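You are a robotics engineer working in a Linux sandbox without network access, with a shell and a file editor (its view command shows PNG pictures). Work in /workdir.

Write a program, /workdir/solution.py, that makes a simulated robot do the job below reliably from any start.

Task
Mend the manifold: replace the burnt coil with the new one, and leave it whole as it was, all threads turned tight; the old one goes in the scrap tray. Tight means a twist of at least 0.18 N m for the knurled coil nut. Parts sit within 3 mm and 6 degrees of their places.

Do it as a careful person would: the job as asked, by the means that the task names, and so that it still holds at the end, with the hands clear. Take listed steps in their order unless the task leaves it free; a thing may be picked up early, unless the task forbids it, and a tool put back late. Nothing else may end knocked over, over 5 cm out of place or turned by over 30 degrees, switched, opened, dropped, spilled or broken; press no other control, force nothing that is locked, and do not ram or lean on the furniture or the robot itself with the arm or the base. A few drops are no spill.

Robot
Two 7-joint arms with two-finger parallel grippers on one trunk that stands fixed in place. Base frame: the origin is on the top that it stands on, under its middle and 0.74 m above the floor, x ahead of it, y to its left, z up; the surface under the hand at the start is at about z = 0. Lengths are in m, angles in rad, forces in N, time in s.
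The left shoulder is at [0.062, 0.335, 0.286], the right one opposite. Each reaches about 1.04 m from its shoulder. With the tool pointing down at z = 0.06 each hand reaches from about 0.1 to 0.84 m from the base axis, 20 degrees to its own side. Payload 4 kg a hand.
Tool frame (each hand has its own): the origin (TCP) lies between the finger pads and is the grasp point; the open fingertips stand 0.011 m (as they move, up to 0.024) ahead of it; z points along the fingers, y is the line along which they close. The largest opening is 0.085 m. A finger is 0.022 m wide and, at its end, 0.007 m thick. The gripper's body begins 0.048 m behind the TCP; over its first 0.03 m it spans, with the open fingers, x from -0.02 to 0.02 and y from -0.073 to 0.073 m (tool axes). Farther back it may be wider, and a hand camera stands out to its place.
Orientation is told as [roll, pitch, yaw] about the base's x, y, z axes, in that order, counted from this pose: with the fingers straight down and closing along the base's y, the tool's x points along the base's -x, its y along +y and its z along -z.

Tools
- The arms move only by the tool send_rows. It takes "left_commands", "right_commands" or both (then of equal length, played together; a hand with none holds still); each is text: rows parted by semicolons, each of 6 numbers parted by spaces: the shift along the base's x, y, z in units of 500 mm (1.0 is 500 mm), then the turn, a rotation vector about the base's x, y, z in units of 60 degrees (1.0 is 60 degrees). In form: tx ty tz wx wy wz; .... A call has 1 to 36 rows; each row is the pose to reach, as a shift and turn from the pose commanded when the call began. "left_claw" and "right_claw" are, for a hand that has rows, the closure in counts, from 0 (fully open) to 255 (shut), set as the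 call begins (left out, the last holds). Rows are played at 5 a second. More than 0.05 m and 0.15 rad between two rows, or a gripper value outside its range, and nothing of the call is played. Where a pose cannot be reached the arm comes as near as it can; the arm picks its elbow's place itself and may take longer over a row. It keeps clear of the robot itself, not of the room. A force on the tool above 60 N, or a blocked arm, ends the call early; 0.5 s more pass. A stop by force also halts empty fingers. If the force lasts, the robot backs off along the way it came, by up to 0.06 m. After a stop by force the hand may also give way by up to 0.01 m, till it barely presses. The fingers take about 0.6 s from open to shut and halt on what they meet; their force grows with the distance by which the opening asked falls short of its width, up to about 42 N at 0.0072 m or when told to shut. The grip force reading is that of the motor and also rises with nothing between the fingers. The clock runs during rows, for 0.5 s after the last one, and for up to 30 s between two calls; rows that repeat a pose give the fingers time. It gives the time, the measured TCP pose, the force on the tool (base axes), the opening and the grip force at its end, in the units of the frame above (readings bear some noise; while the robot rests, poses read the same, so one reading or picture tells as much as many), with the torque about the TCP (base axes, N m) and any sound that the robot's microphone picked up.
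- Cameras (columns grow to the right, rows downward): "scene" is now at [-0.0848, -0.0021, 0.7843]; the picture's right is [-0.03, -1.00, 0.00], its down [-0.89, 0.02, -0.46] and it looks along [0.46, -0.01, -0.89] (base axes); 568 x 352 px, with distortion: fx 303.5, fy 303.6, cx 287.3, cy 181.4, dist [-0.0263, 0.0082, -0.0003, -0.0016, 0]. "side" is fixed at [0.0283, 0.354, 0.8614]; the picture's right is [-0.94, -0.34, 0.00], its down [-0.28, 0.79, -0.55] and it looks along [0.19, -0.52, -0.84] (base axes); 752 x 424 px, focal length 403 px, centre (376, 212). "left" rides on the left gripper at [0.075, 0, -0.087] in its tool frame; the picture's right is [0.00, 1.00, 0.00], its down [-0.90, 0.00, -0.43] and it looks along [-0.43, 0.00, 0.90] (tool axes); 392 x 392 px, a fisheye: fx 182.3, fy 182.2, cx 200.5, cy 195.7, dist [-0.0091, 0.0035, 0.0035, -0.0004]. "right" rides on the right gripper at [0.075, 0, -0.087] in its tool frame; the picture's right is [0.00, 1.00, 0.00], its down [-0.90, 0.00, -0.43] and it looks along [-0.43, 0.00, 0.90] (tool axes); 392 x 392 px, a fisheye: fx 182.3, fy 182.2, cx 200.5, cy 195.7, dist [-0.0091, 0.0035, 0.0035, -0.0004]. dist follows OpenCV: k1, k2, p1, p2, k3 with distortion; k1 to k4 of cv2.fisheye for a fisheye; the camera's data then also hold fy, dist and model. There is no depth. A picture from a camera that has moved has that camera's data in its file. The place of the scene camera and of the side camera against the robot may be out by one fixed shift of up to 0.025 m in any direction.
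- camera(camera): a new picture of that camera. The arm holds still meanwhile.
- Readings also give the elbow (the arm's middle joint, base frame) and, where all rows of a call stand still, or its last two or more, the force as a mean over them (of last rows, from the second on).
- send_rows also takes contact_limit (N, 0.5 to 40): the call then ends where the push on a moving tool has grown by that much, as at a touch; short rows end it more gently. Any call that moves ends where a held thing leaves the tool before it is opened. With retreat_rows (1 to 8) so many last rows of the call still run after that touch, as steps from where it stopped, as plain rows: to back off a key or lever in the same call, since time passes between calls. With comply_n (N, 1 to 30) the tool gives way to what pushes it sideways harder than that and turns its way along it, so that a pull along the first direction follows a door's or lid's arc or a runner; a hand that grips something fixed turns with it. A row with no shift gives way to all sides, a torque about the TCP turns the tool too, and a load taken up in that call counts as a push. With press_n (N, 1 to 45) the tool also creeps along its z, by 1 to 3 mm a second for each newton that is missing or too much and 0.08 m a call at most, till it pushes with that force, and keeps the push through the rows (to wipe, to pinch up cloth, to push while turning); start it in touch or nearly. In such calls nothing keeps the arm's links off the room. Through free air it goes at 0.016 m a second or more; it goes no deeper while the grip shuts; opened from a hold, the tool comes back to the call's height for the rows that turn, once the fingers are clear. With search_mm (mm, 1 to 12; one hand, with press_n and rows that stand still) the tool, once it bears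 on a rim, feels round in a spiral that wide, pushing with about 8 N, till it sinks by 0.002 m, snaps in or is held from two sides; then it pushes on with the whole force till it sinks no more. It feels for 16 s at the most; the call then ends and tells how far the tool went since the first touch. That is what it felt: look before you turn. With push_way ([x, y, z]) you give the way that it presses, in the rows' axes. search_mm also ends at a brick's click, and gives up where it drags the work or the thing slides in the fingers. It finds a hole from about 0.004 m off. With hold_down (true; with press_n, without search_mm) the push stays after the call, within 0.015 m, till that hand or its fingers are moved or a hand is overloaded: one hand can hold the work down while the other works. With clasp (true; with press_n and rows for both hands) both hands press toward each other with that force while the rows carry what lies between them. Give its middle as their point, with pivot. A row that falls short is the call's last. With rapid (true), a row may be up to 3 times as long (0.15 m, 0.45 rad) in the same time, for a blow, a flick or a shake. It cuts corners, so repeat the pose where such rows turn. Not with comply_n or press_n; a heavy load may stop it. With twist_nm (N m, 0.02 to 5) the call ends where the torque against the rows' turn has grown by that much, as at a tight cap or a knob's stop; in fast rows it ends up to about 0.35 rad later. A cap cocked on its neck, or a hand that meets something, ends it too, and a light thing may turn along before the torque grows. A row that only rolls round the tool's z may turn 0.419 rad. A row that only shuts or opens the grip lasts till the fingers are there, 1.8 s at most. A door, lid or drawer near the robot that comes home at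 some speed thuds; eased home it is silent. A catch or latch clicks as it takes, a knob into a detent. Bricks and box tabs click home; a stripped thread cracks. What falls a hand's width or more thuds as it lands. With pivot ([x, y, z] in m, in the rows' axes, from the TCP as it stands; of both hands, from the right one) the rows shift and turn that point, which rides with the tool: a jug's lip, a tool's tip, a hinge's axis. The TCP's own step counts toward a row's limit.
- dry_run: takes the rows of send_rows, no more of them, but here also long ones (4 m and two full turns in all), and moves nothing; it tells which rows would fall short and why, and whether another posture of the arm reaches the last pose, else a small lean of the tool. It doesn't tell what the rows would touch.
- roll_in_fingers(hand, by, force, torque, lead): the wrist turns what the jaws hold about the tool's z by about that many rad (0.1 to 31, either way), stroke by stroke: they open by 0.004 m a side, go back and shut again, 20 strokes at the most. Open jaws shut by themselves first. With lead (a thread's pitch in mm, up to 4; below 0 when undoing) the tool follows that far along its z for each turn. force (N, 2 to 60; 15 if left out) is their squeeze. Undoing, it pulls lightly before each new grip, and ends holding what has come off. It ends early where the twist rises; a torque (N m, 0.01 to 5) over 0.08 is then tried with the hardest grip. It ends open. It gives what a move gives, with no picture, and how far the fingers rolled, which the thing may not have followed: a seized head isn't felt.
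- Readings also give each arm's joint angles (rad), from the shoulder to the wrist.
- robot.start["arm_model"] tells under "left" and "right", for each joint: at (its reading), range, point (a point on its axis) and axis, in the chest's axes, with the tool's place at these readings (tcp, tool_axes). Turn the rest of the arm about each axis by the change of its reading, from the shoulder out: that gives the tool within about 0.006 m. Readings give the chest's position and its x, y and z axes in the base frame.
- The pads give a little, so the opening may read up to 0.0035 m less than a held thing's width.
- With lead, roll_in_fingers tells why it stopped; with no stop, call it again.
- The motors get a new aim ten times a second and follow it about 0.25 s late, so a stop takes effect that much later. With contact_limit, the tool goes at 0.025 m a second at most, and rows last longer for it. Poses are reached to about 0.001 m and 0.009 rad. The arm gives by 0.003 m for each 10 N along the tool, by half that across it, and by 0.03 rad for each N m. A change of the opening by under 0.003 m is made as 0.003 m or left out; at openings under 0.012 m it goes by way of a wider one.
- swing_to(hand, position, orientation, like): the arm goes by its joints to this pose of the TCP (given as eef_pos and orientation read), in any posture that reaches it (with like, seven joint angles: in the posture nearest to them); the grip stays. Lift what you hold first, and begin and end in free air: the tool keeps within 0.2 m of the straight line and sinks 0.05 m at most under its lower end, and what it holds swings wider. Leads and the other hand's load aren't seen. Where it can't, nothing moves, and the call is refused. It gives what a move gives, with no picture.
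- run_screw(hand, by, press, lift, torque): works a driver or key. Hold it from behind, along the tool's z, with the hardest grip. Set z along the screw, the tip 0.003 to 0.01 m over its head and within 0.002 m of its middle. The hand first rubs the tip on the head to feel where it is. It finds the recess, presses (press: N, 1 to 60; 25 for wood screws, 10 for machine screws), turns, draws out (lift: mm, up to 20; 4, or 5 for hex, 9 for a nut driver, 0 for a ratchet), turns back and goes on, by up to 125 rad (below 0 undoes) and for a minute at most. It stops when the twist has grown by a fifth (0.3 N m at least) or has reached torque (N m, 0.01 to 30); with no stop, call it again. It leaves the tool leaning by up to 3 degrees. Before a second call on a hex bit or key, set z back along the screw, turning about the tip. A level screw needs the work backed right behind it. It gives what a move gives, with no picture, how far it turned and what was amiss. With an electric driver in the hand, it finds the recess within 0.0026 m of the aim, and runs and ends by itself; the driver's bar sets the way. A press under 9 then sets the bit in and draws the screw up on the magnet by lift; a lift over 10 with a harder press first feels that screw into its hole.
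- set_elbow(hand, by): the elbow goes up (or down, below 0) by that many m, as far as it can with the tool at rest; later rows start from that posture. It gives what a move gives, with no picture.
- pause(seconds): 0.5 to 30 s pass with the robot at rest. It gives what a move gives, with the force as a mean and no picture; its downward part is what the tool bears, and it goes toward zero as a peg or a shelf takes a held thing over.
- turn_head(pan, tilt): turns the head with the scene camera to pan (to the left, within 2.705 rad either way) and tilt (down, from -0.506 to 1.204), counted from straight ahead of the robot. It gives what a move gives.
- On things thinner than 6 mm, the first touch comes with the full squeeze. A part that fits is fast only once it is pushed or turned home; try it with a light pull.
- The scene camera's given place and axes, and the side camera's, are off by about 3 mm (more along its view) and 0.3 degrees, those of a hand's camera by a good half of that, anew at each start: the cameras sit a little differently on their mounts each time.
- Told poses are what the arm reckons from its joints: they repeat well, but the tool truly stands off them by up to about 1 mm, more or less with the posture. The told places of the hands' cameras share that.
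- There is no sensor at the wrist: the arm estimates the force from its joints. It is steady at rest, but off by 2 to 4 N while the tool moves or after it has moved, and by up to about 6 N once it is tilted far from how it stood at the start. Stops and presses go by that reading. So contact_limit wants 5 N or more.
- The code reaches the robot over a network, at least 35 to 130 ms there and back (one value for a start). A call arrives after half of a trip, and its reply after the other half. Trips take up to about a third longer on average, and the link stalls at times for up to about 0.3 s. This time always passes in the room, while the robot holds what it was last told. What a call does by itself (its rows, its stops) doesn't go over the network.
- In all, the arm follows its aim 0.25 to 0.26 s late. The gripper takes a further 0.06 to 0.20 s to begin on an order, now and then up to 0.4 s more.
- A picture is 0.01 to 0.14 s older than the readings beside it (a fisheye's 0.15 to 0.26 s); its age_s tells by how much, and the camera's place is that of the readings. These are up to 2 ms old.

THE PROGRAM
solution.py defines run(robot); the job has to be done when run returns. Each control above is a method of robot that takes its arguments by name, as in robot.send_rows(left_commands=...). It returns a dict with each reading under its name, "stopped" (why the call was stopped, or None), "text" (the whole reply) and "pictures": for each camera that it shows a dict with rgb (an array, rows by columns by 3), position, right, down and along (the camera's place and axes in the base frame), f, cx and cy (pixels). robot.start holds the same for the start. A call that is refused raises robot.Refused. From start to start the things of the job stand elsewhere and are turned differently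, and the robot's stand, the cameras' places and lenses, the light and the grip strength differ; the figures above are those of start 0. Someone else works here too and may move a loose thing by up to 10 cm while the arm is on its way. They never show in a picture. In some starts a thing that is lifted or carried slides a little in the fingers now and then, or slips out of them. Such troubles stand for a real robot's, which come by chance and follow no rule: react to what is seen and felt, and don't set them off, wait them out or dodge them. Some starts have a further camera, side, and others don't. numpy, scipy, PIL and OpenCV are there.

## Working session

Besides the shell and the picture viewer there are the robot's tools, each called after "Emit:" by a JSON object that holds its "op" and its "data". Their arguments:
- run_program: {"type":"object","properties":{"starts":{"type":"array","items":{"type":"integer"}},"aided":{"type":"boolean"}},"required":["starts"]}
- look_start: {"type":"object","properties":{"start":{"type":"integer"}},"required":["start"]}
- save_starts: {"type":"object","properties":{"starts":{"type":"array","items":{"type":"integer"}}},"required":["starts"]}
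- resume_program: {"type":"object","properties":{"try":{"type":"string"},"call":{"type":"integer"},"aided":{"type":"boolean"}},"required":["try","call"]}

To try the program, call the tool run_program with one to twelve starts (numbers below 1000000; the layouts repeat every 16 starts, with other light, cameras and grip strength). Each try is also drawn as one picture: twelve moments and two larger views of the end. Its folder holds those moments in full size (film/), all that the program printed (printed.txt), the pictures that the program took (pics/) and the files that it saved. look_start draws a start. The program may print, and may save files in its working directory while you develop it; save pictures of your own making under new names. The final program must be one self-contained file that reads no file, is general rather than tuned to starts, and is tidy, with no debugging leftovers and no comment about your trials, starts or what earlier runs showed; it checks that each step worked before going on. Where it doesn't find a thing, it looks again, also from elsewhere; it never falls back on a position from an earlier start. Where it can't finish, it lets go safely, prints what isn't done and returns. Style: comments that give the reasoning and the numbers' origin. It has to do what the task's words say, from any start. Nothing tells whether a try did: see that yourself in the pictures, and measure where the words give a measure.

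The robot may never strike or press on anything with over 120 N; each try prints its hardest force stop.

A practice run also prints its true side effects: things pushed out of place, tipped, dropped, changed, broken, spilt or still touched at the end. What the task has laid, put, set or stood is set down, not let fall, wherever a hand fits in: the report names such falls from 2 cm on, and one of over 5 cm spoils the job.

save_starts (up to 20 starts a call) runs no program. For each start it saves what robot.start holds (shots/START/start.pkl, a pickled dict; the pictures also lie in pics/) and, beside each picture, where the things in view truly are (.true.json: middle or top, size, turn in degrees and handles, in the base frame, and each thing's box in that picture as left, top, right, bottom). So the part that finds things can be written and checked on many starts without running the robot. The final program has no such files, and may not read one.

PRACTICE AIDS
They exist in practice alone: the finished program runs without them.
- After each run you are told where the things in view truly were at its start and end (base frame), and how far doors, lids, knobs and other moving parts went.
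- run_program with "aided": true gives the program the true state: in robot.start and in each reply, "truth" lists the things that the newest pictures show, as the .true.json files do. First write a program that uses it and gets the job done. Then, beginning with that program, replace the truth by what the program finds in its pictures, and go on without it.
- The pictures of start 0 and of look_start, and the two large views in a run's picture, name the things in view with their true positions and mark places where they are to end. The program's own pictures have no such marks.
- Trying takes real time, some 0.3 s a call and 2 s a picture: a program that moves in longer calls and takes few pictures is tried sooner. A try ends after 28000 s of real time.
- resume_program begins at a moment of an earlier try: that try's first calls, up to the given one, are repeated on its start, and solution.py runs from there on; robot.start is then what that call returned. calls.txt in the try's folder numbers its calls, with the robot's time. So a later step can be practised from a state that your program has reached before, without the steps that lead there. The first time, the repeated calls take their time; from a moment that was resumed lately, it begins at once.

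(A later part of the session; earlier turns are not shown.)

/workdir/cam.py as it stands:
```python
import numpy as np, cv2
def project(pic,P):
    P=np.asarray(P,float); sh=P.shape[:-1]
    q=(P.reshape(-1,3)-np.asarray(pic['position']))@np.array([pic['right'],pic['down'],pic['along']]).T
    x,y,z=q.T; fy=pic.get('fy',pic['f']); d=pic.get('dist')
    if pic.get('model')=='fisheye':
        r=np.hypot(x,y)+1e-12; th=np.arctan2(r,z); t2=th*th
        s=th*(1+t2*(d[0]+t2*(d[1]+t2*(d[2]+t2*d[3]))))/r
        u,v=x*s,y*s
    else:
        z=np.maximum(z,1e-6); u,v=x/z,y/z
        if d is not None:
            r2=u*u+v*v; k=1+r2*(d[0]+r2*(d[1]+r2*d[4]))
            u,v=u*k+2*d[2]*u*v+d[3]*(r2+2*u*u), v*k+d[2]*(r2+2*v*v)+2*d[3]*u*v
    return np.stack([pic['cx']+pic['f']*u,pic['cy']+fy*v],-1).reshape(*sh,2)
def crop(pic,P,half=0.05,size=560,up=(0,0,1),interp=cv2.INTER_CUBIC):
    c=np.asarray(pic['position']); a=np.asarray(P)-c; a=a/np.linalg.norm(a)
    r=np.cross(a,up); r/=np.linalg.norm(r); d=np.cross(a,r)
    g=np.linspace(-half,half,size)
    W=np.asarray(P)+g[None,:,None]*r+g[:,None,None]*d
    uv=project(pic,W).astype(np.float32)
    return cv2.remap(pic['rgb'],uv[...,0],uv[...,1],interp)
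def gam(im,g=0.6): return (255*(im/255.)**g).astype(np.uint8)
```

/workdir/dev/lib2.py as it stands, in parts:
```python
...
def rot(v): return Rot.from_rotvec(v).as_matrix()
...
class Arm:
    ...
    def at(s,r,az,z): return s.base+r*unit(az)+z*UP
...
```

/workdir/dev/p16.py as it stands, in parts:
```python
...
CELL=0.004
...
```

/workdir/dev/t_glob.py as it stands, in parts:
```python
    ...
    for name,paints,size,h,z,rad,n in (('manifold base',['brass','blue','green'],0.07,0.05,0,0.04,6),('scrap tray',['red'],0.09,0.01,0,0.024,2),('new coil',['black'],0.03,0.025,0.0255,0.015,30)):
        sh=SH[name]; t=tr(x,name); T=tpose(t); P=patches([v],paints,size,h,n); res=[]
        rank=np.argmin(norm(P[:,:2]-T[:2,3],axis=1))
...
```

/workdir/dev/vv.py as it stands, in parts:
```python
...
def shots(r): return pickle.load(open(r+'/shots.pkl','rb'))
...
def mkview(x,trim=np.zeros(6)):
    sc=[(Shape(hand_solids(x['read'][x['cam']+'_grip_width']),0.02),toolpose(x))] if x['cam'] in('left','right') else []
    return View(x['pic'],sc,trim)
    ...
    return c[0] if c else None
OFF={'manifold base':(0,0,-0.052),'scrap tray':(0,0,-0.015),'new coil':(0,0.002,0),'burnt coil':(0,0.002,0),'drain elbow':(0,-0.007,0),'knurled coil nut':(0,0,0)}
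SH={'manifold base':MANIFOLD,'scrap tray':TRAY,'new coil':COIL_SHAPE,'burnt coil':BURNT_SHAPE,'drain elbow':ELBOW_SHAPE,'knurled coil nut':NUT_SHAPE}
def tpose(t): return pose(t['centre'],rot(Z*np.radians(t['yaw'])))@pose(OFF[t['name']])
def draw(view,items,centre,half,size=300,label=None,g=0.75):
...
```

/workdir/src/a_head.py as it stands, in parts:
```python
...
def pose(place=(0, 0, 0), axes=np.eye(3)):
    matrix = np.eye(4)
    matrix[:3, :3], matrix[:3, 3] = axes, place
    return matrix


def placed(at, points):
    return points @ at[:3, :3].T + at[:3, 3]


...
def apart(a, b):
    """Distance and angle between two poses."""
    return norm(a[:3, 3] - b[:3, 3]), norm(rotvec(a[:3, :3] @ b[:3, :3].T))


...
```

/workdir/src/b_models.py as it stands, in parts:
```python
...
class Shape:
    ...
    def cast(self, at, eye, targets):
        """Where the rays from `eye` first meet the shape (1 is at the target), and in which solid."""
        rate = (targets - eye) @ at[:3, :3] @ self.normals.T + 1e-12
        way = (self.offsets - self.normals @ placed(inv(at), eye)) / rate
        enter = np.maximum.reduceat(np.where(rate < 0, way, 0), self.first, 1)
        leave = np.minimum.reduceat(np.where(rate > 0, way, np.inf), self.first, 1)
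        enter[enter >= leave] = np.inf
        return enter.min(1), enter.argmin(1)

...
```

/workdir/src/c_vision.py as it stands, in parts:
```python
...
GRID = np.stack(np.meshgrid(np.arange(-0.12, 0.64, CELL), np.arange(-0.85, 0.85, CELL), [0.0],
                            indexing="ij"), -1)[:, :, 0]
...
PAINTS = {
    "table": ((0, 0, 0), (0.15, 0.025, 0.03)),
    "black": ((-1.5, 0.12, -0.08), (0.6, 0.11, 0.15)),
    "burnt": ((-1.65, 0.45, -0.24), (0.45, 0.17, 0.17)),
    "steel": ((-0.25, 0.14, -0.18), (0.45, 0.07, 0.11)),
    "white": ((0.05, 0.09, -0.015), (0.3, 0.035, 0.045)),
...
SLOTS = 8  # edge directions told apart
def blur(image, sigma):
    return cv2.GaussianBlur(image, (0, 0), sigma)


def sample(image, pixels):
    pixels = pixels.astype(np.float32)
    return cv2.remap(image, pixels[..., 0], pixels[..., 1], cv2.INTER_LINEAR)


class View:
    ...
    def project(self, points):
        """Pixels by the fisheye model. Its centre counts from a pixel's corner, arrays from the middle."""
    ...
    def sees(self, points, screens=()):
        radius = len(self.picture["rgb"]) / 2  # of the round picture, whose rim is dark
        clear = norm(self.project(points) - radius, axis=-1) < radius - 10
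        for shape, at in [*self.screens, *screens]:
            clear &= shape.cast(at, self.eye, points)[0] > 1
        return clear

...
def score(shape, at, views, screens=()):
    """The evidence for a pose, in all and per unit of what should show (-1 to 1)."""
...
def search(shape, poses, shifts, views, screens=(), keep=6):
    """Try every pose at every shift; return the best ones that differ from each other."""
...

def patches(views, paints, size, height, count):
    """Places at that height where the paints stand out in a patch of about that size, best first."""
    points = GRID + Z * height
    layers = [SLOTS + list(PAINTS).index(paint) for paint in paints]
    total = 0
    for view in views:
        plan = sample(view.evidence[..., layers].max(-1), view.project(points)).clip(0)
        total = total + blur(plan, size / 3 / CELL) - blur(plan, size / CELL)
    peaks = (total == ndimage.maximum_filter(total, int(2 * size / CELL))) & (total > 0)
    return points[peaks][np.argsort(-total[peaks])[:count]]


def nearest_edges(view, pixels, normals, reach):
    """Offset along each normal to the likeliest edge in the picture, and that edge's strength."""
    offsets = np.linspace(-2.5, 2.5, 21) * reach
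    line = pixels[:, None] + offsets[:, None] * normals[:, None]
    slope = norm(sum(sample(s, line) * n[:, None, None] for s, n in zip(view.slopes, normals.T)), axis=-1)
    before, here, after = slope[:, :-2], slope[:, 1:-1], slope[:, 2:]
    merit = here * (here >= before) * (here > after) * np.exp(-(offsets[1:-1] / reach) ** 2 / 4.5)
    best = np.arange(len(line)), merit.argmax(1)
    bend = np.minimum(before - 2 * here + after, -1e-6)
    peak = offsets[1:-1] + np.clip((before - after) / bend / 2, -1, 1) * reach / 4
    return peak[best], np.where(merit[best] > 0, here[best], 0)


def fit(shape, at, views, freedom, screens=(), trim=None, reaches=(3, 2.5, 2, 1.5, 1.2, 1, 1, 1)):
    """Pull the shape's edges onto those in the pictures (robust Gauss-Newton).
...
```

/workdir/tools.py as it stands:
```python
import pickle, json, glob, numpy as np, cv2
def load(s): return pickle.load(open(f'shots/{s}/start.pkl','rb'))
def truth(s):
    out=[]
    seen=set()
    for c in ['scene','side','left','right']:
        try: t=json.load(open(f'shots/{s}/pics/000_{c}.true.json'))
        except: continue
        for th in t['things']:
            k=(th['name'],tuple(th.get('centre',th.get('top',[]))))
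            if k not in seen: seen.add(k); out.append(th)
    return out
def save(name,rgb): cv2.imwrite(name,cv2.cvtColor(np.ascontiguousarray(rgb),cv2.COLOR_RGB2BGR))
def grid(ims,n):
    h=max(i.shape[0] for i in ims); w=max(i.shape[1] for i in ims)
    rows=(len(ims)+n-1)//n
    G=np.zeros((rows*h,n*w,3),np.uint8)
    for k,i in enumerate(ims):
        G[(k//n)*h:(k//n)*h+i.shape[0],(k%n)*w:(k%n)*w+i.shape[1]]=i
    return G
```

```bash
cd /workdir && cat >> dev/vv.py <<'E'
import tools,re as _re
def laytruth(r):
    n=int(_re.search(r'start(\d+)',r).group(1))%16; out={}
    for s in [int(d) for d in os.listdir('shots') if d.isdigit() and int(d)%16==n]:
        for t in tools.truth(s):
            if 'centre' in t: out.setdefault(t['name'],t)
    if 'scrap tray' not in out:
        for q in glob.glob('runs/01[689]_*'):
            if int(_re.search(r'start(\d+)',q).group(1))%16==n:
                for x in shots(q):
                    for t in x['truth'] or []:
                        if t['name']=='scrap tray': out.setdefault(t['name'],t)
    return out
def lattice(r,step,zs=(0,)):
    g=np.arange(-r,r+1e-9,step); return np.array([(x,y,z) for x in g for y in g for z in zs])
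E
sed -i 's/t=tr(x,name); T=tpose(t)/t=laytruth(r)[name]; T=tpose(t)/' dev/t_glob.py && python3 dev/t_glob.py
```

```text
018_start0 manif rank 4/0 err 343.5 143  s 224 0.17 | other 0 0.00 ; scrap rank 0/0 err 3.4 179  s 616 0.75 | other 0 0.17 ; new c rank 10/0 err 4.7 1  s 107 0.52 | other 73 0.32 2.5
018_start1 manif rank 5/5 err 206.5 140  s -168 -0.14 | other 0 0.00 ; scrap rank 0/0 err 3.2 179  s 680 0.73 | other 0 0.00 ; new c rank 25/29 err 166.4 14  s -7 -0.04 | other 84 0.55 2.8
018_start10 manif rank 4/3 err 333.2 178  s 0 0.00 | other 7 0.04 ; scrap rank 0/0 err 1.3 179  s 592 0.75 | other 0 0.00 ; new c rank 7/0 err 1.7 5  s 115 0.55 | other 102 0.46 2.6
018_start11 manif rank 5/5 err 251.4 61  s -128 -0.11 | other 5 0.01 ; scrap rank 0/0 err 2.1 179  s 642 0.75 | other 8 0.03 ; new c rank 17/29 err 83.0 154  s -5 -0.03 | other 79 0.45 2.8
018_start2 manif rank 2/0 err 341.5 6  s 65 0.15 | other 13 0.14 ; scrap rank 0/0 err 5.7 6  s 317 0.64 | other -47 -0.19 ; new c rank 3/12 err 141.8 119  s 0 0.00 | other 65 0.31 2.7
018_start3 manif rank 4/5 err 247.0 90  s -154 -0.14 | other 20 0.02 ; scrap rank 0/0 err 3.0 0  s 762 0.81 | other 0 0.00 ; new c rank 26/0 err 3.1 1  s 117 0.60 | other 77 0.35 3.1
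018_start4 manif rank 0/0 err 367.0 150  s 0 0.00 | other 0 0.00 ; scrap rank 0/0 err 4.8 180  s 773 0.82 | other 4 0.32 ; new c rank 13/0 err 11.9 3  s 97 0.46 | other 67 0.37 2.7
018_start5 manif rank 2/2 err 406.1 157  s 0 0.00 | other 17 0.02 ; scrap rank 0/0 err 2.7 180  s 611 0.71 | other 0 0.00 ; new c rank 20/29 err 88.7 9  s -13 -0.07 | other 69 0.39 2.9
018_start6 manif rank 1/5 err 339.0 23  s -140 -0.49 | other 0 0.00 ; scrap rank 0/0 err 1.7 1  s 646 0.77 | other 19 0.46 ; new c rank 12/0 err 3.9 162  s 89 0.40 | other 79 0.49 2.6
018_start7 manif rank 2/3 err 360.4 21  s 0 0.00 | other 311 0.28 ; scrap rank 0/0 err 2.6 1  s 330 0.66 | other -9 -0.03 ; new c rank 3/4 err 158.8 102  s 60 0.32 | other 79 0.41 2.9
018_start8 manif rank 1/0 err 389.3 144  s 0 0.00 | other 0 0.00 ; scrap rank 0/0 err 1.7 179  s 598 0.74 | other 0 0.00 ; new c rank 3/0 err 2.0 8  s 116 0.53 | other 99 0.46 2.7
018_start9 manif rank 4/0 err 282.9 170  s 86 0.14 | other 20 0.06 ; scrap rank 0/0 err 7.1 2  s 339 0.73 | other -91 -0.25 ; new c rank 6/0 err 2.3 12  s 96 0.49 | other 69 0.34 2.9
019_start22 manif rank 1/5 err 328.4 23  s -172 -0.52 | other 0 0.00 ; scrap rank 0/0 err 2.6 179  s 642 0.76 | other -349 -0.37 ; new c rank 26/0 err 5.2 175  s 90 0.41 | other 72 0.43 2.7
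019_start26 manif rank 3/5 err 228.3 58  s -184 -0.15 | other 4 0.02 ; scrap rank 0/0 err 2.7 180  s 582 0.73 | other 0 0.00 ; new c rank 16/0 err 0.7 5  s 103 0.49 | other 68 0.32 2.6
019_start28 manif rank 5/2 err 404.0 79  s 0 0.00 | other 29 0.03 ; scrap rank 0/0 err 5.8 178  s 340 0.66 | other 0 0.00 ; new c rank 23/0 err 3.0 4  s 98 0.45 | other 64 0.35 2.7
019_start29 manif rank 3/5 err 200.7 114  s -178 -0.16 | other 0 0.00 ; scrap rank 0/0 err 3.1 1  s 666 0.78 | other 9 0.27 ; new c rank 6/11 err 21.8 21  s 29 0.15 | other 96 0.43 2.4
019_start30 manif rank 1/0 err 328.1 157  s 258 0.22 | other 16 0.18 ; scrap rank 0/0 err 2.5 3  s 326 0.62 | other -16 -0.06 ; new c rank 1/16 err 135.8 13  s 0 0.00 | other 87 0.47 3.0
019_start31 manif rank 3/5 err 152.1 33  s -206 -0.16 | other 26 0.18 ; scrap rank 0/0 err 1.1 179  s 591 0.76 | other 3 0.39 ; new c rank 5/18 err 178.8 20  s 0 0.00 | other 81 0.50 3.0
019_start33 manif rank 1/5 err 205.1 139  s -134 -0.11 | other 0 0.00 ; scrap rank 0/0 err 2.2 2  s 663 0.71 | other 2 0.25 ; new c rank 15/29 err 153.5 47  s -12 -0.07 | other 69 0.32 3.3
019_start39 manif rank 0/1 err 388.1 54  s 0 0.00 | other 20 0.25 ; scrap rank 0/0 err 3.1 179  s 349 0.69 | other -13 -0.09 ; new c rank 2/9 err 155.8 95  s 46 0.25 | other 71 0.39 3.3
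020_start1 manif rank 4/5 err 205.0 139  s -152 -0.13 | other 0 0.00 ; scrap rank 0/0 err 2.8 179  s 690 0.74 | other 0 0.00 ; new c rank 22/29 err 160.0 48  s -12 -0.07 | other 78 0.49 3.4
020_start11 manif rank 5/5 err 249.6 61  s -133 -0.12 | other 17 0.02 ; scrap rank 0/0 err 2.1 179  s 634 0.74 | other 13 0.45 ; new c rank 17/18 err 85.5 142  s 15 0.08 | other 80 0.36 3.1
020_start13 manif rank 2/5 err 199.9 114  s -182 -0.16 | other 9 0.01 ; scrap rank 0/0 err 4.6 1  s 665 0.78 | other 0 0.00 ; new c rank 7/13 err 21.3 21  s 29 0.15 | other 93 0.42 3.0
020_start15 manif rank 3/5 err 152.3 32  s -183 -0.14 | other 3 0.01 ; scrap rank 0/0 err 3.5 180  s 555 0.71 | other 10 0.48 ; new c rank 25/0 err 118.5 148  s 67 0.30 | other 62 0.32 3.0
020_start22 manif rank 1/1 err 379.8 9  s 0 0.00 | other 0 0.00 ; scrap rank 0/0 err 2.8 1  s 641 0.76 | other -375 -0.41 ; new c rank 18/1 err 5.9 174  s 83 0.38 | other 95 0.51 3.2
020_start31 manif rank 3/5 err 150.4 33  s -213 -0.16 | other 13 0.01 ; scrap rank 0/0 err 1.0 179  s 598 0.77 | other 17 0.45 ; new c rank 5/19 err 190.4 175  s 0 0.00 | other 75 0.47 3.1
020_start6 manif rank 1/5 err 347.0 157  s -145 -0.40 | other 0 0.00 ; scrap rank 0/0 err 1.0 180  s 638 0.76 | other 0 0.00 ; new c rank 11/0 err 3.6 176  s 88 0.40 | other 72 0.44 3.1
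020_start8 manif rank 1/1 err 385.9 21  s 0 0.00 | other 0 0.06 ; scrap rank 0/0 err 1.3 1  s 587 0.72 | other 0 0.00 ; new c rank 3/0 err 1.8 7  s 104 0.48 | other 86 0.39 2.9
```

```bash
cd /workdir && cat > dev/t_room.py <<'E'
from vv import *
def disc(r): n=2*int(r/CELL)+1; return cv2.getStructuringElement(cv2.MORPH_ELLIPSE,(n,n))
def bare(v):
    tone=blur(sample(v.tone,v.project(GRID)),1.0)
    rough=np.hypot(*np.gradient(tone[...,0]))
    m=(norm(tone[...,1:],axis=-1)<0.055)&(rough<0.04)&(tone[...,0]>-0.7)&v.sees(GRID.reshape(-1,3)).reshape(GRID.shape[:2])
    return cv2.morphologyEx(m.astype(np.uint8),cv2.MORPH_OPEN,disc(0.012))>0
if __name__=='__main__':
  ims=[]
  for r in sorted(glob.glob('runs/018_*'))+['runs/019_start28','runs/019_start30','runs/020_start15','runs/020_start13']:
    x=[x for x in shots(r) if x['tag']=='survey' and x['cam']=='left'][0]; v=mkview(x)
    im=sample(x['pic']['rgb'],v.project(GRID)); m=bare(v)
    tall=cv2.morphologyEx((~m).astype(np.uint8),cv2.MORPH_OPEN,disc(0.1))>0
    im[m]=im[m]*0.5+[0,100,0]; im[tall]=im[tall]*0.6+[100,0,0]
    ims.append(cv2.resize(im[::-1,::-1],None,fx=1.5,fy=1.5))
  save('v/a.png',grid(ims,3))
E
python3 dev/t_room.py
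```

```text
(no output)
```

View /workdir/v/a.png

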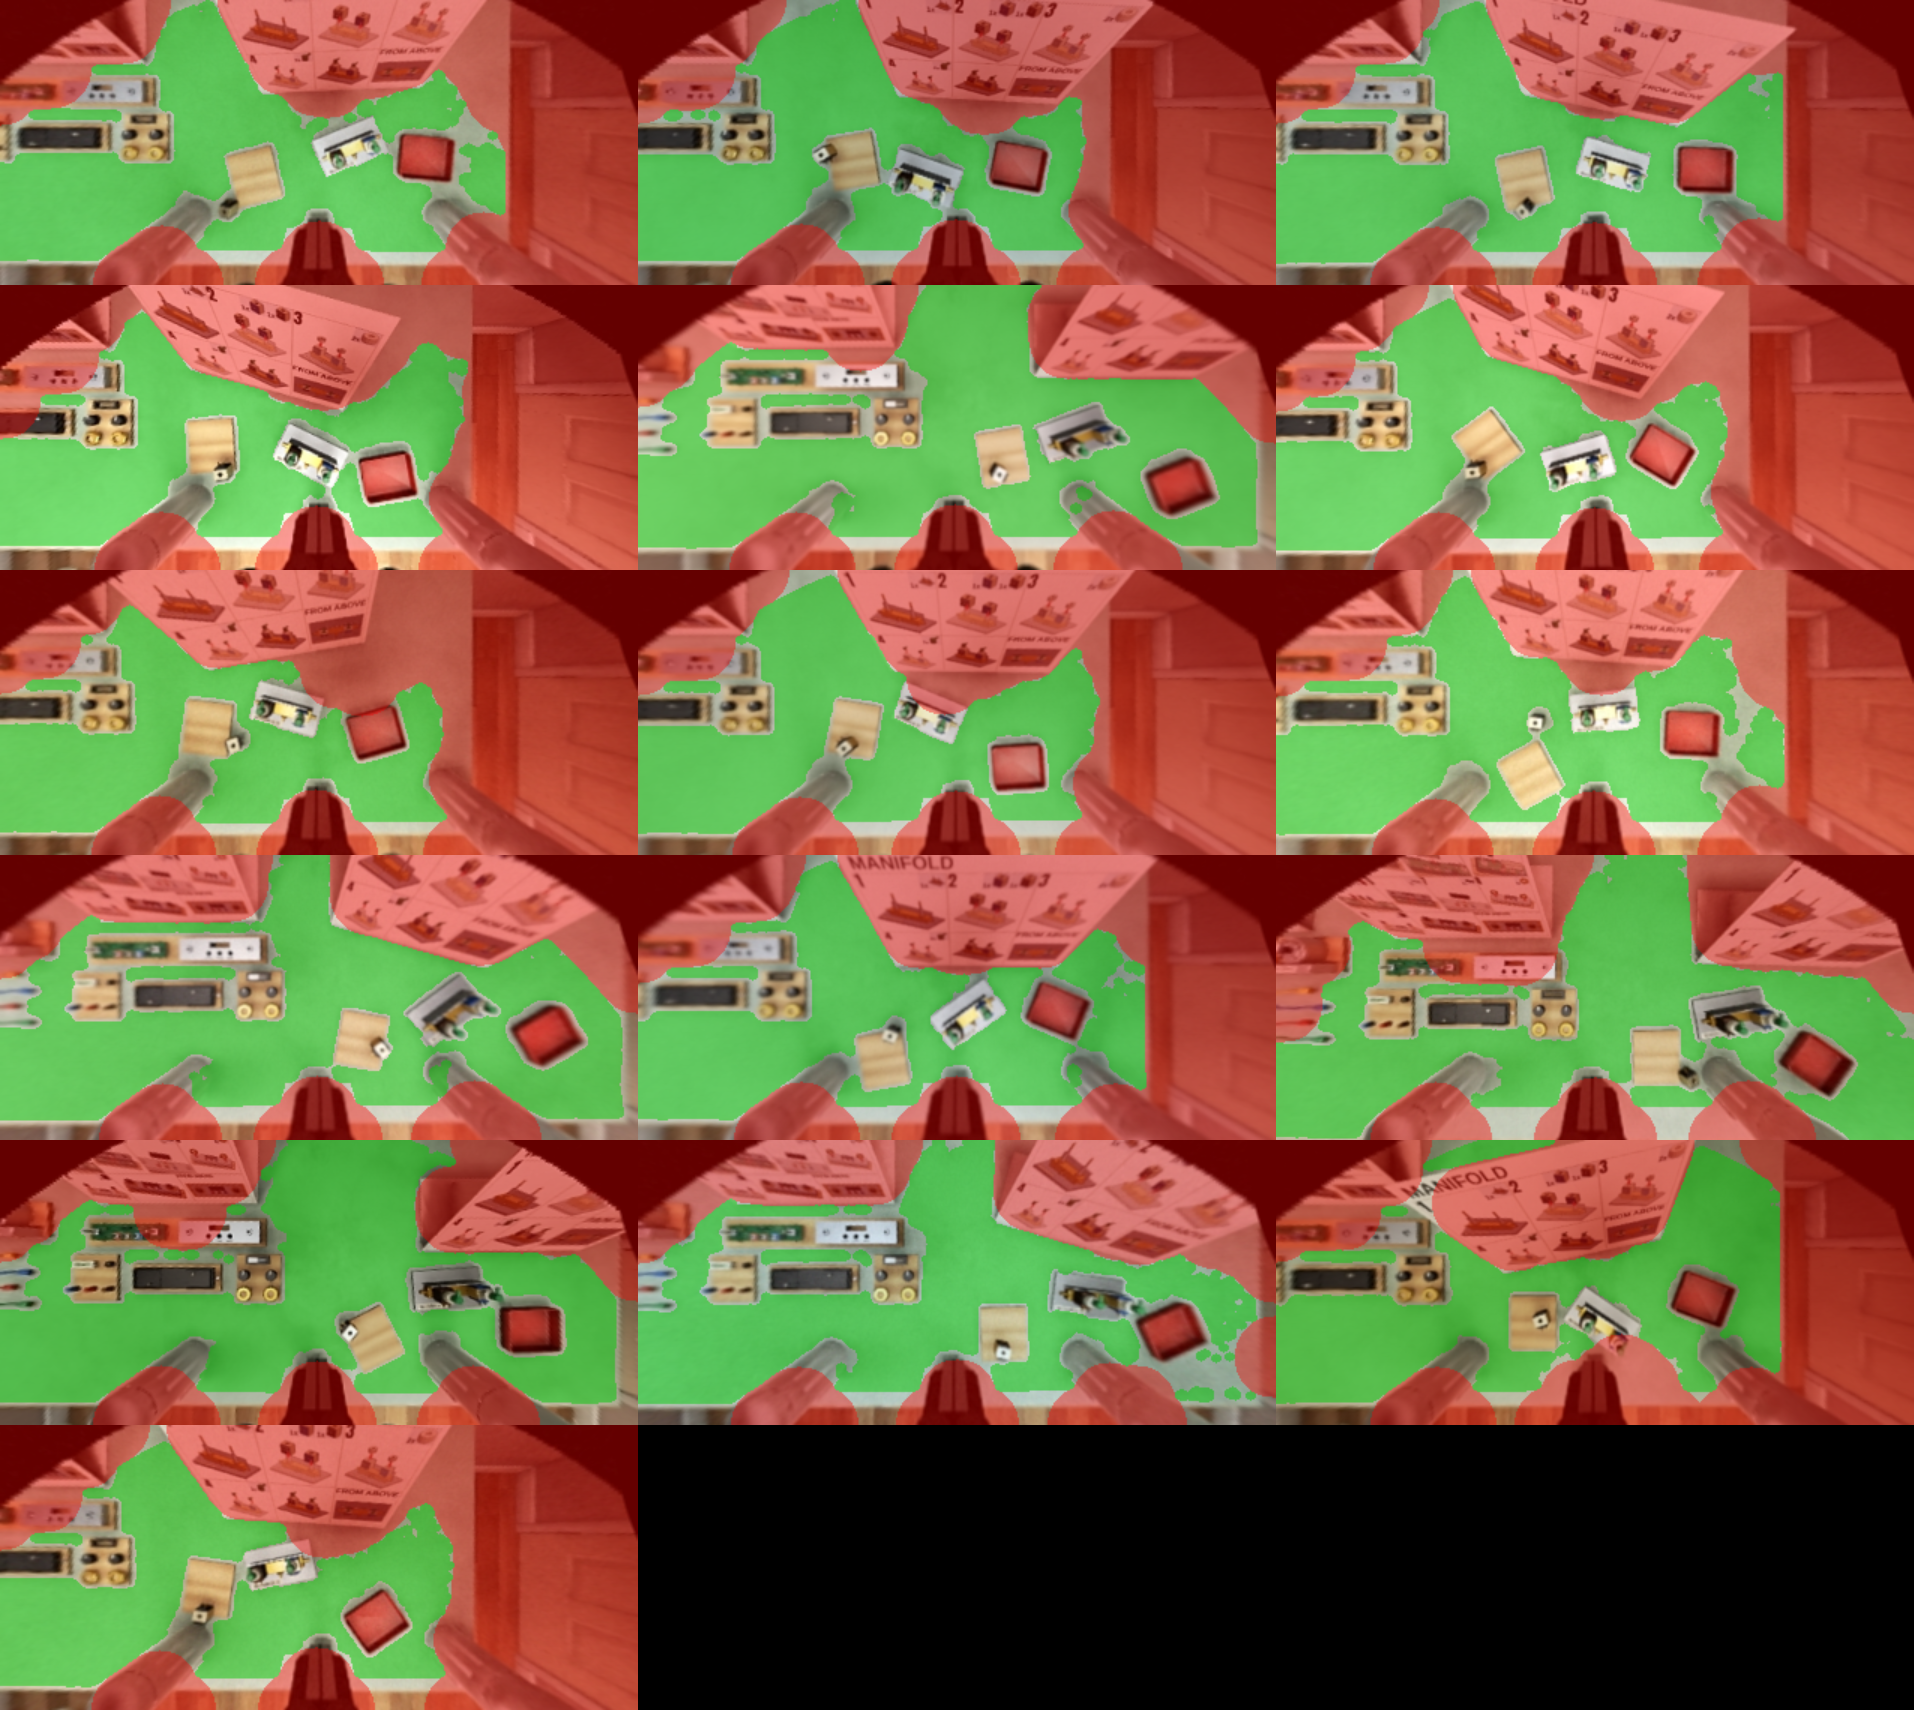

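```bash
cd /workdir && python3 - <<'E'
s=open('src/c_vision.py').read()
a=s.index('def patches'); b=s.index('def nearest_edges')
s=s[:a]+'''def patches(views, paints, size, height, where):
    """Places at that height where the paints stand out in a patch of about that size, best first."""
    points = GRID + Z * height
    layers = [SLOTS + list(PAINTS).index(paint) for paint in paints]
    total = 0
    for view in views:
        plan = sample(view.evidence[..., layers].max(-1), view.project(points))
        plan = (plan + 1) * (view.sees(points) & where)
        total = total + (blur(plan, size / 3 / CELL) - blur(plan, size / CELL)) * view.sees(points)
    peaks = (total == ndimage.maximum_filter(total, int(1.5 * size / CELL))) & (total > 0) & where
    return points[peaks][np.argsort(-total[peaks])]


def disc(radius):
    return cv2.getStructuringElement(cv2.MORPH_ELLIPSE, (2 * int(radius / CELL) + 1,) * 2)


def bare_table(view):
    """The cells seen to be bare: smooth stretches that are mostly of the table's colour."""
    tone = blur(sample(view.tone, view.project(GRID)), 1.0)
    hue = norm(tone[..., 1:], axis=-1)
    rough = norm(np.gradient(tone, axis=(0, 1)), axis=(0, -1))
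    smooth = (rough < 0.03) & (hue < 0.13) & (tone[..., 0] > -0.8) & view.sees(GRID)
    stretches, count = ndimage.label(cv2.morphologyEx(np.uint8(smooth), cv2.MORPH_OPEN, disc(0.012)))
    share = ndimage.mean(hue < 0.04, stretches, np.arange(count + 1))
    return (share > 0.3)[stretches] & (stretches > 0)


'''+s[b:]
s=s.replace("rate = (targets - eye) @ at[:3, :3] @ self.normals.T + 1e-12","XX")
open('src/c_vision.py','w').write(s)
s=open('src/b_models.py').read()
s=s.replace("self.first, 1)","self.first, -1)").replace("enter.min(1), enter.argmin(1)","enter.min(-1), enter.argmin(-1)")
open('src/b_models.py','w').write(s)
E
cat > dev/t_room.py <<'E'
from vv import *
ims=[]
for r in sorted(glob.glob('runs/018_*'))+['runs/019_start28','runs/019_start30','runs/020_start15','runs/020_start13']:
    x=[x for x in shots(r) if x['tag']=='survey' and x['cam']=='left'][0]; v=mkview(x)
    im=sample(x['pic']['rgb'],v.project(GRID)); m=bare_table(v)
    tall=cv2.morphologyEx((~m).astype(np.uint8),cv2.MORPH_OPEN,disc(0.1))>0
    where=ndimage.distance_transform_edt(tall)*CELL<0.03
    im[m]=im[m]*0.5+[0,100,0]; im[tall]=im[tall]*0.6+[100,0,0]; im=im.copy(); out=[]
    for name,paints,size,h in (('manifold base',['blue','green','grey'],0.09,0.04),('scrap tray',['red'],0.09,0.01),('new coil',['black'],0.03,0.025)):
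        P=patches([v],paints,size,h,where); T=tpose(laytruth(r)[name]); d=norm(P[:,:2]-T[:2,3],axis=1); out.append('%d/%d %.0f'%(d.argmin(),len(P),d.min()*1e3))
    print(r[5:],out)
    ims.append(cv2.resize(im[::-1,::-1],None,fx=1.5,fy=1.5))
save('v/a.png',grid(ims,3))
E
python3 dev/t_room.py
```

```text
018_start0 ['0/14 47', '1/11 57', '3/43 10']
018_start1 ['0/15 39', '0/12 2', '23/50 17']
018_start10 ['0/15 32', '0/12 2', '3/51 11']
018_start11 ['2/14 35', '0/10 8', '10/47 22']
018_start2 ['2/20 58', '0/18 7', '16/64 24']
018_start3 ['0/15 41', '0/10 3', '24/45 15']
018_start4 ['1/17 35', '0/13 3', '47/63 28']
018_start5 ['0/12 37', '0/10 9', '33/41 25']
018_start6 ['1/16 40', '0/13 5', '4/56 18']
018_start7 ['2/18 48', '0/16 11', '37/67 20']
018_start8 ['0/15 33', '0/7 47', '1/39 15']
018_start9 ['1/20 63', '0/17 14', '3/71 6']
019_start28 ['1/16 67', '0/17 4', '3/65 20']
019_start30 ['1/17 62', '0/19 5', '40/64 18']
020_start15 ['2/18 39', '0/13 0', '26/49 46']
020_start13 ['0/17 44', '0/11 4', '34/49 21']
```

View /workdir/v/a.png

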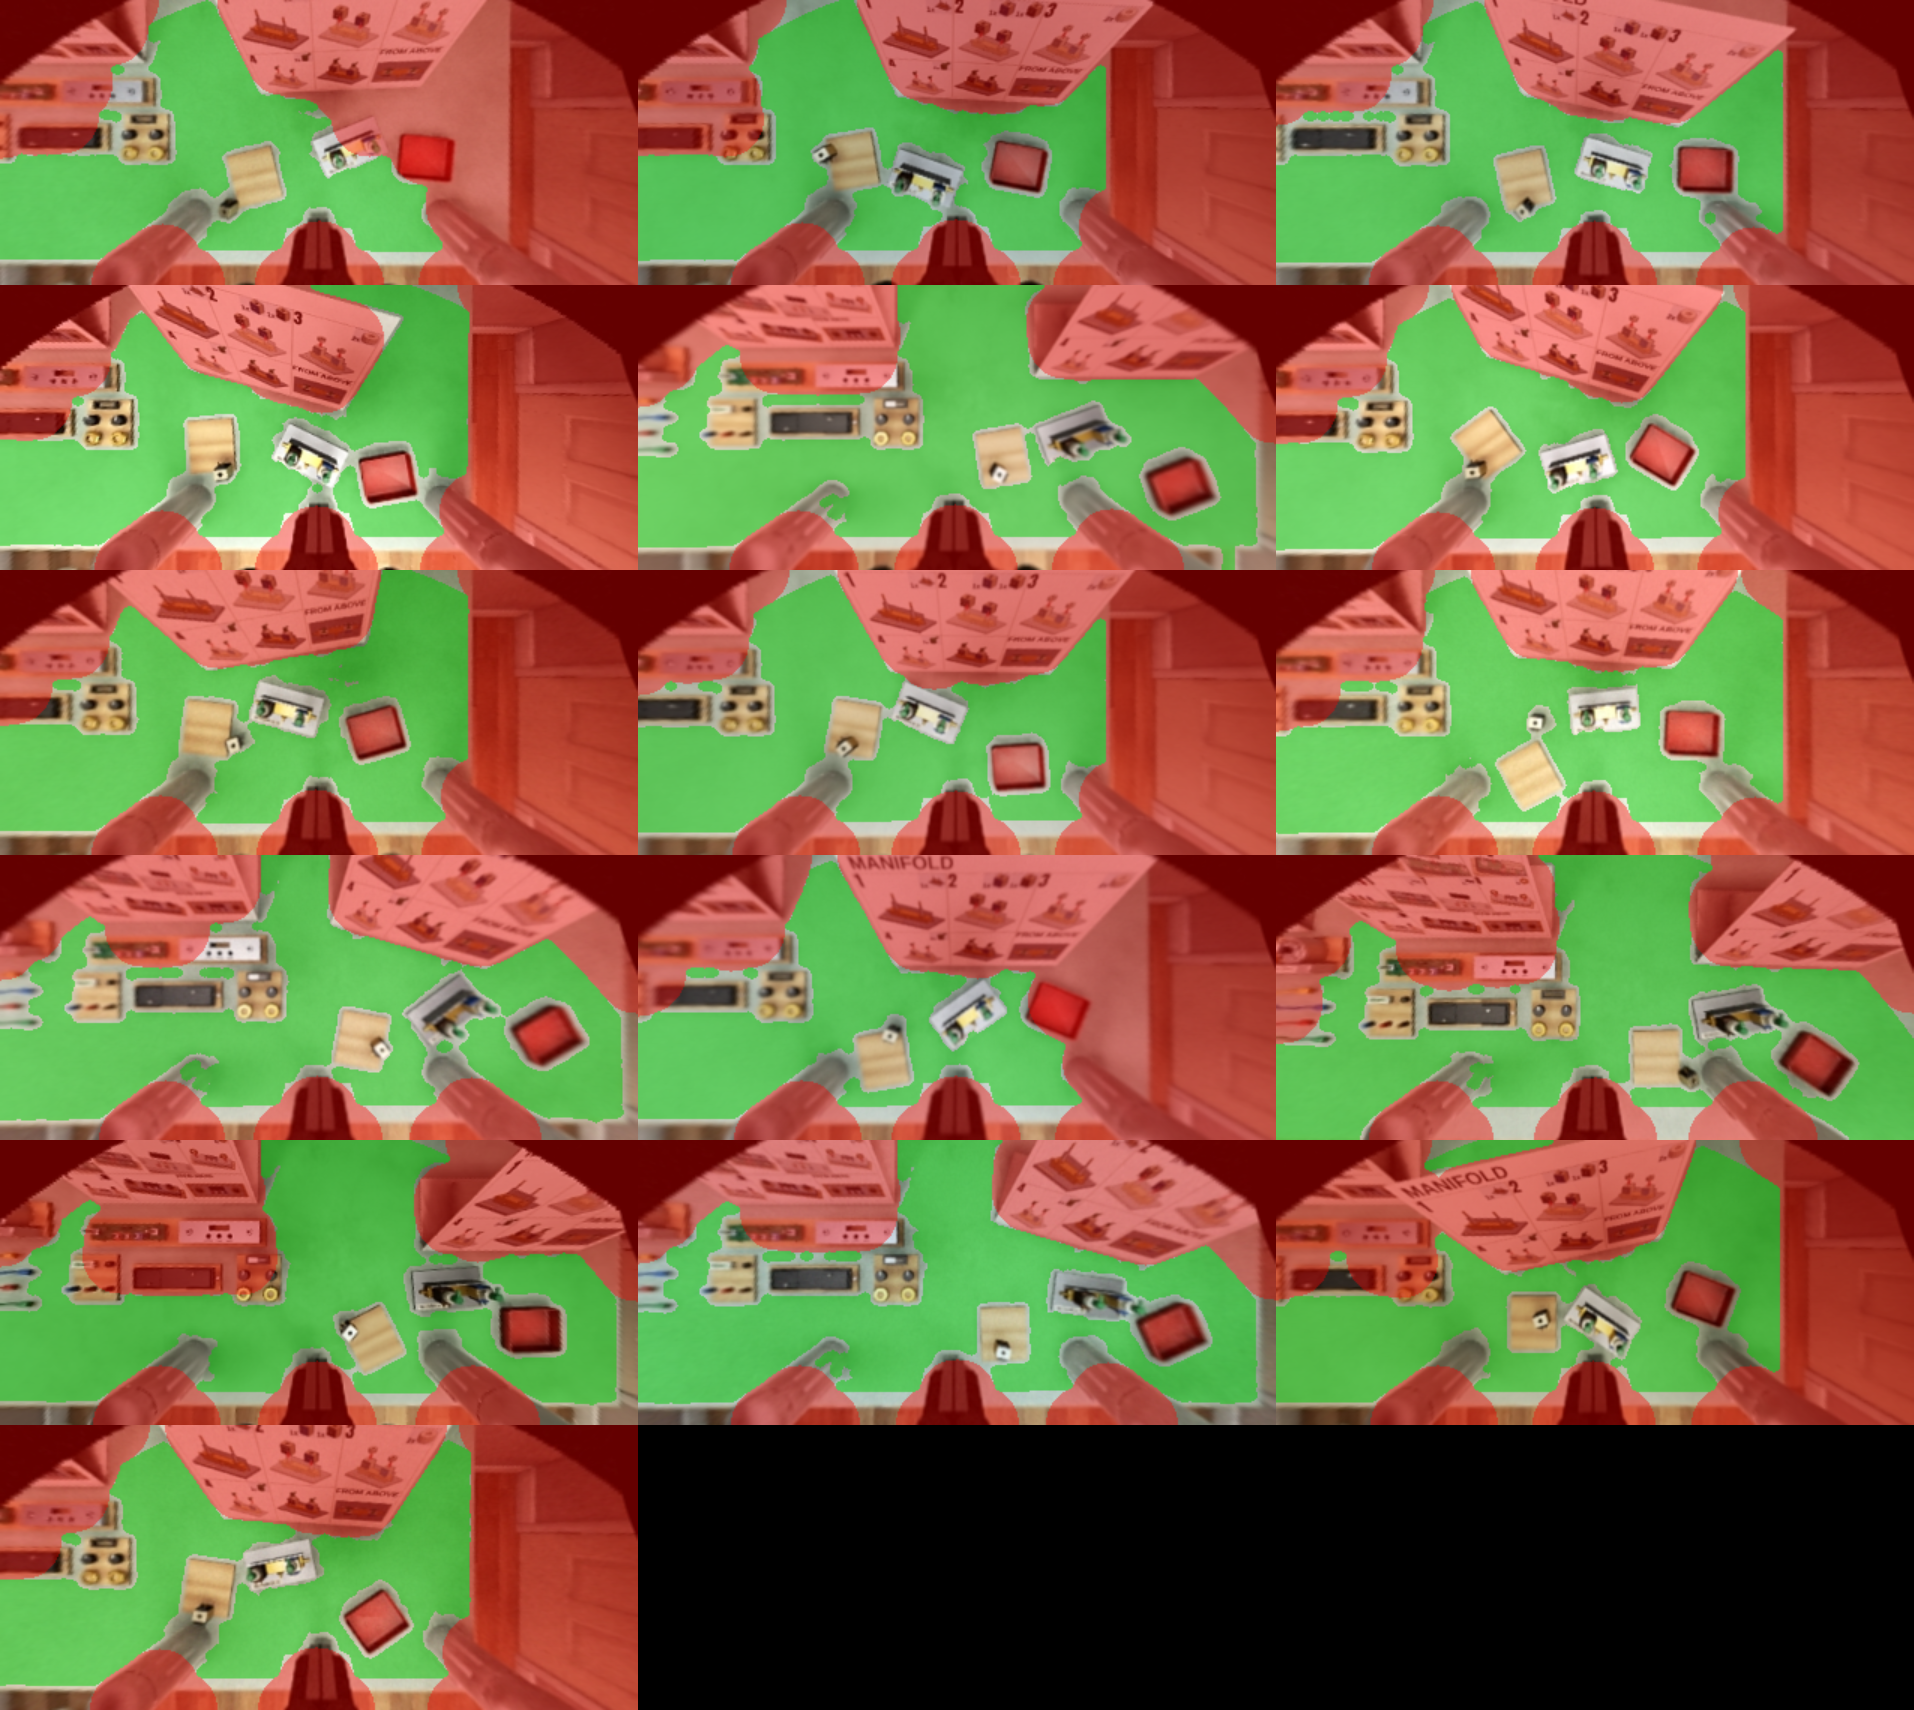

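```bash
cd /workdir && python3 - <<'E'
s=open('src/c_vision.py').read()
a=s.index('def patches'); b=s.index('def disc')
s=s[:a]+'''def patches(views, paint, size, height, where):
    """The places at that height that show most of a paint, `size` apart, best first."""
    points = GRID + Z * height
    layer = SLOTS + list(PAINTS).index(paint)
    total = sum(sample(view.evidence[..., layer], view.project(points)).clip(0) * view.sees(points)
                for view in views)
    total = blur(total * where, size / 6 / CELL)
    peaks = (total == ndimage.maximum_filter(total, int(size / CELL))) & (total > 0.02)
    return points[peaks][np.argsort(-total[peaks])]


'''+s[b:]
s=s.replace("ndimage.mean(hue < 0.04","ndimage.mean(hue < 0.07")
open('src/c_vision.py','w').write(s)
E
cat > dev/t_six.py <<'E'
from vv import *
FACES=[np.eye(3),rot(X*np.pi)]+[rot(a*s*np.pi/2) for a in(X,Y) for s in(-1,1)]
TIPS=[np.eye(3)]+[rot(a*s*0.38) for a in(X,Y) for s in(-1,1)]
ORI=[rot(Z*y)@t@f for f in FACES for t in TIPS for y in np.arange(24)*np.pi/12]
FREE=np.array([5e-3]*3+[0.25]*3)
def six(sh,views,guess):
    t0=time.time()
    H=search(sh,[pose([guess[0],guess[1],0.02],R) for R in ORI],lattice(0.018,0.002,np.arange(-0.014,0.03,0.002)),views,keep=10); t1=time.time()
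    res=[]
    for h in H:
        at=fit(sh,h,views,FREE,reaches=(2,2,1.5,1.5,1,1,1,1)); res.append((score(sh,at,views),at))
    res.sort(key=lambda a:-a[0][0]); return res,t1-t0,time.time()-t1
if __name__=='__main__':
  ims=[]; rng=np.random.default_rng(0)
  for r in sorted(glob.glob('runs/019_*')):
    S=shots(r)
    for name in ('new coil','burnt coil','drain elbow','knurled coil nut'):
        X_=[x for x in S if x['tag']==name+' close']
        if len(X_)<2: continue
        t=[t for t in X_[0]['truth'] if t['name']==name and t['centre'][2]<0.06]
        if not t: continue
        t=t[0]; V=[mkview(x) for x in X_]; sh=SH[name]
        res,ta,tb=six(sh,V,np.array(t['centre'])+rng.uniform(-0.01,0.01,3)); (s,q),at=res[0]
        c=placed(at,-np.array(OFF[name])); tilt=np.degrees(np.arccos(at[2,2]))
        alt=[a for a in res if (apart(a[1],at)[1]>0.5 if 'nut' not in name else abs(a[1][:3,2]@at[:3,2])<0.87)]
        print(r[9:],name[:6],'err',((c-t['centre'])*1e3).round(1),'tilt %.0f/%d'%(tilt,t['tilt']),'yaw %.0f/%d'%(np.degrees(np.arctan2(at[1,0],at[0,0])),t['yaw']),'s %.0f %.2f'%(s,q),'alt %.0f'%(alt[0][0][0] if alt else 0),'t %.1f %.1f'%(ta,tb))
        ims+=[draw(v,[(sh,at)],at[:3,3],0.035,240,r[9:]) for v in V]
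  save('v/a.png',grid(ims,8))
E
python3 dev/t_six.py
```

```text
start22 burnt  err [ 0.7 -0.4 -1.3] tilt 1/0 yaw 33/33 s 569 0.42 alt 530 t 5.9 0.3
start22 drain  err [ 0.9  1.8 -0.6] tilt 84/90 yaw 60/80 s 159 0.49 alt 131 t 2.4 0.1
start26 burnt  err [-0.5 -1.2 -3.7] tilt 90/90 yaw 142/157 s 627 0.50 alt 617 t 6.3 0.3
start26 drain  err [-0.2 -1.4 -2.6] tilt 177/180 yaw 56/57 s 222 0.57 alt 143 t 2.4 0.1
start28 new co err [-0.4  1.2 -2.8] tilt 0/0 yaw -72/-72 s 785 0.60 alt 731 t 6.7 0.3
start28 burnt  err [ 0.2  0.4 -5.1] tilt 90/90 yaw 14/14 s 718 0.56 alt 716 t 5.6 0.3
start28 drain  err [-0.5 -0.9 -1.2] tilt 87/90 yaw -29/-13 s 181 0.59 alt 140 t 2.3 0.1
start28 knurle err [ 0.5  0.7 -2.3] tilt 3/180 yaw -132/163 s 415 0.86 alt 0 t 3.4 0.1
start29 new co err [-0.6  0.4 -2.6] tilt 1/0 yaw -180/-179 s 868 0.67 alt 835 t 5.4 0.3
start29 burnt  err [-3.9  2.8 -3.1] tilt 180/0 yaw 51/51 s 441 0.35 alt 378 t 4.9 0.3
start29 drain  err [ 0.6 -0.4 -0.5] tilt 90/90 yaw 16/16 s 217 0.62 alt 159 t 2.2 0.1
start29 knurle err [-1.1 -0.3 -1.4] tilt 176/180 yaw -162/-158 s 356 0.73 alt 0 t 3.1 0.1
start30 new co err [-0.6 -0.2 -2.6] tilt 95/90 yaw -67/22 s 738 0.54 alt 737 t 5.9 0.3
start30 burnt  err [-0.5  2.9 -2.6] tilt 90/90 yaw 6/-14 s 535 0.44 alt 524 t 5.8 0.3
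start30 drain  err [ 0.1  0.5 -0.9] tilt 89/90 yaw 45/36 s 227 0.64 alt 166 t 2.6 0.1
start30 knurle err [-0.8 -0.1  0.1] tilt 12/0 yaw -119/8 s 383 0.81 alt 0 t 3.4 0.2
start31 new co err [ 0.7 -0.2 -0.3] tilt 102/77 yaw -4/176 s 700 0.55 alt 700 t 5.6 0.4
start31 drain  err [0.6 1.2 0.2] tilt 179/180 yaw -167/-169 s 221 0.56 alt 148 t 3.1 0.1
start31 knurle err [ 0.7 -0.5  0.9] tilt 89/90 yaw -53/-54 s 144 0.38 alt 76 t 3.3 0.2
start33 new co err [-0.2 -0.1  1.3] tilt 179/180 yaw 81/81 s 590 0.45 alt 538 t 5.4 0.3
start33 burnt  err [-2.4 -3.3  2.3] tilt 89/90 yaw -91/-30 s 564 0.43 alt 558 t 6.5 0.3
start33 knurle err [0.3 1.6 1.2] tilt 8/0 yaw -92/-116 s 361 0.75 alt 0 t 3.3 0.1
start39 new co err [-0.6  0.   4.1] tilt 0/0 yaw -87/-89 s 824 0.61 alt 816 t 6.3 0.3
start39 burnt  err [ 0.  -1.2  3.1] tilt 1/0 yaw 165/165 s 490 0.38 alt 471 t 6.4 0.3
start39 drain  err [0.8 0.4 3.5] tilt 178/180 yaw -176/-177 s 267 0.69 alt 183 t 2.4 0.1
start39 knurle err [ 1.  -0.2  3.6] tilt 3/180 yaw 103/-145 s 357 0.73 alt 0 t 3.4 0.1
```

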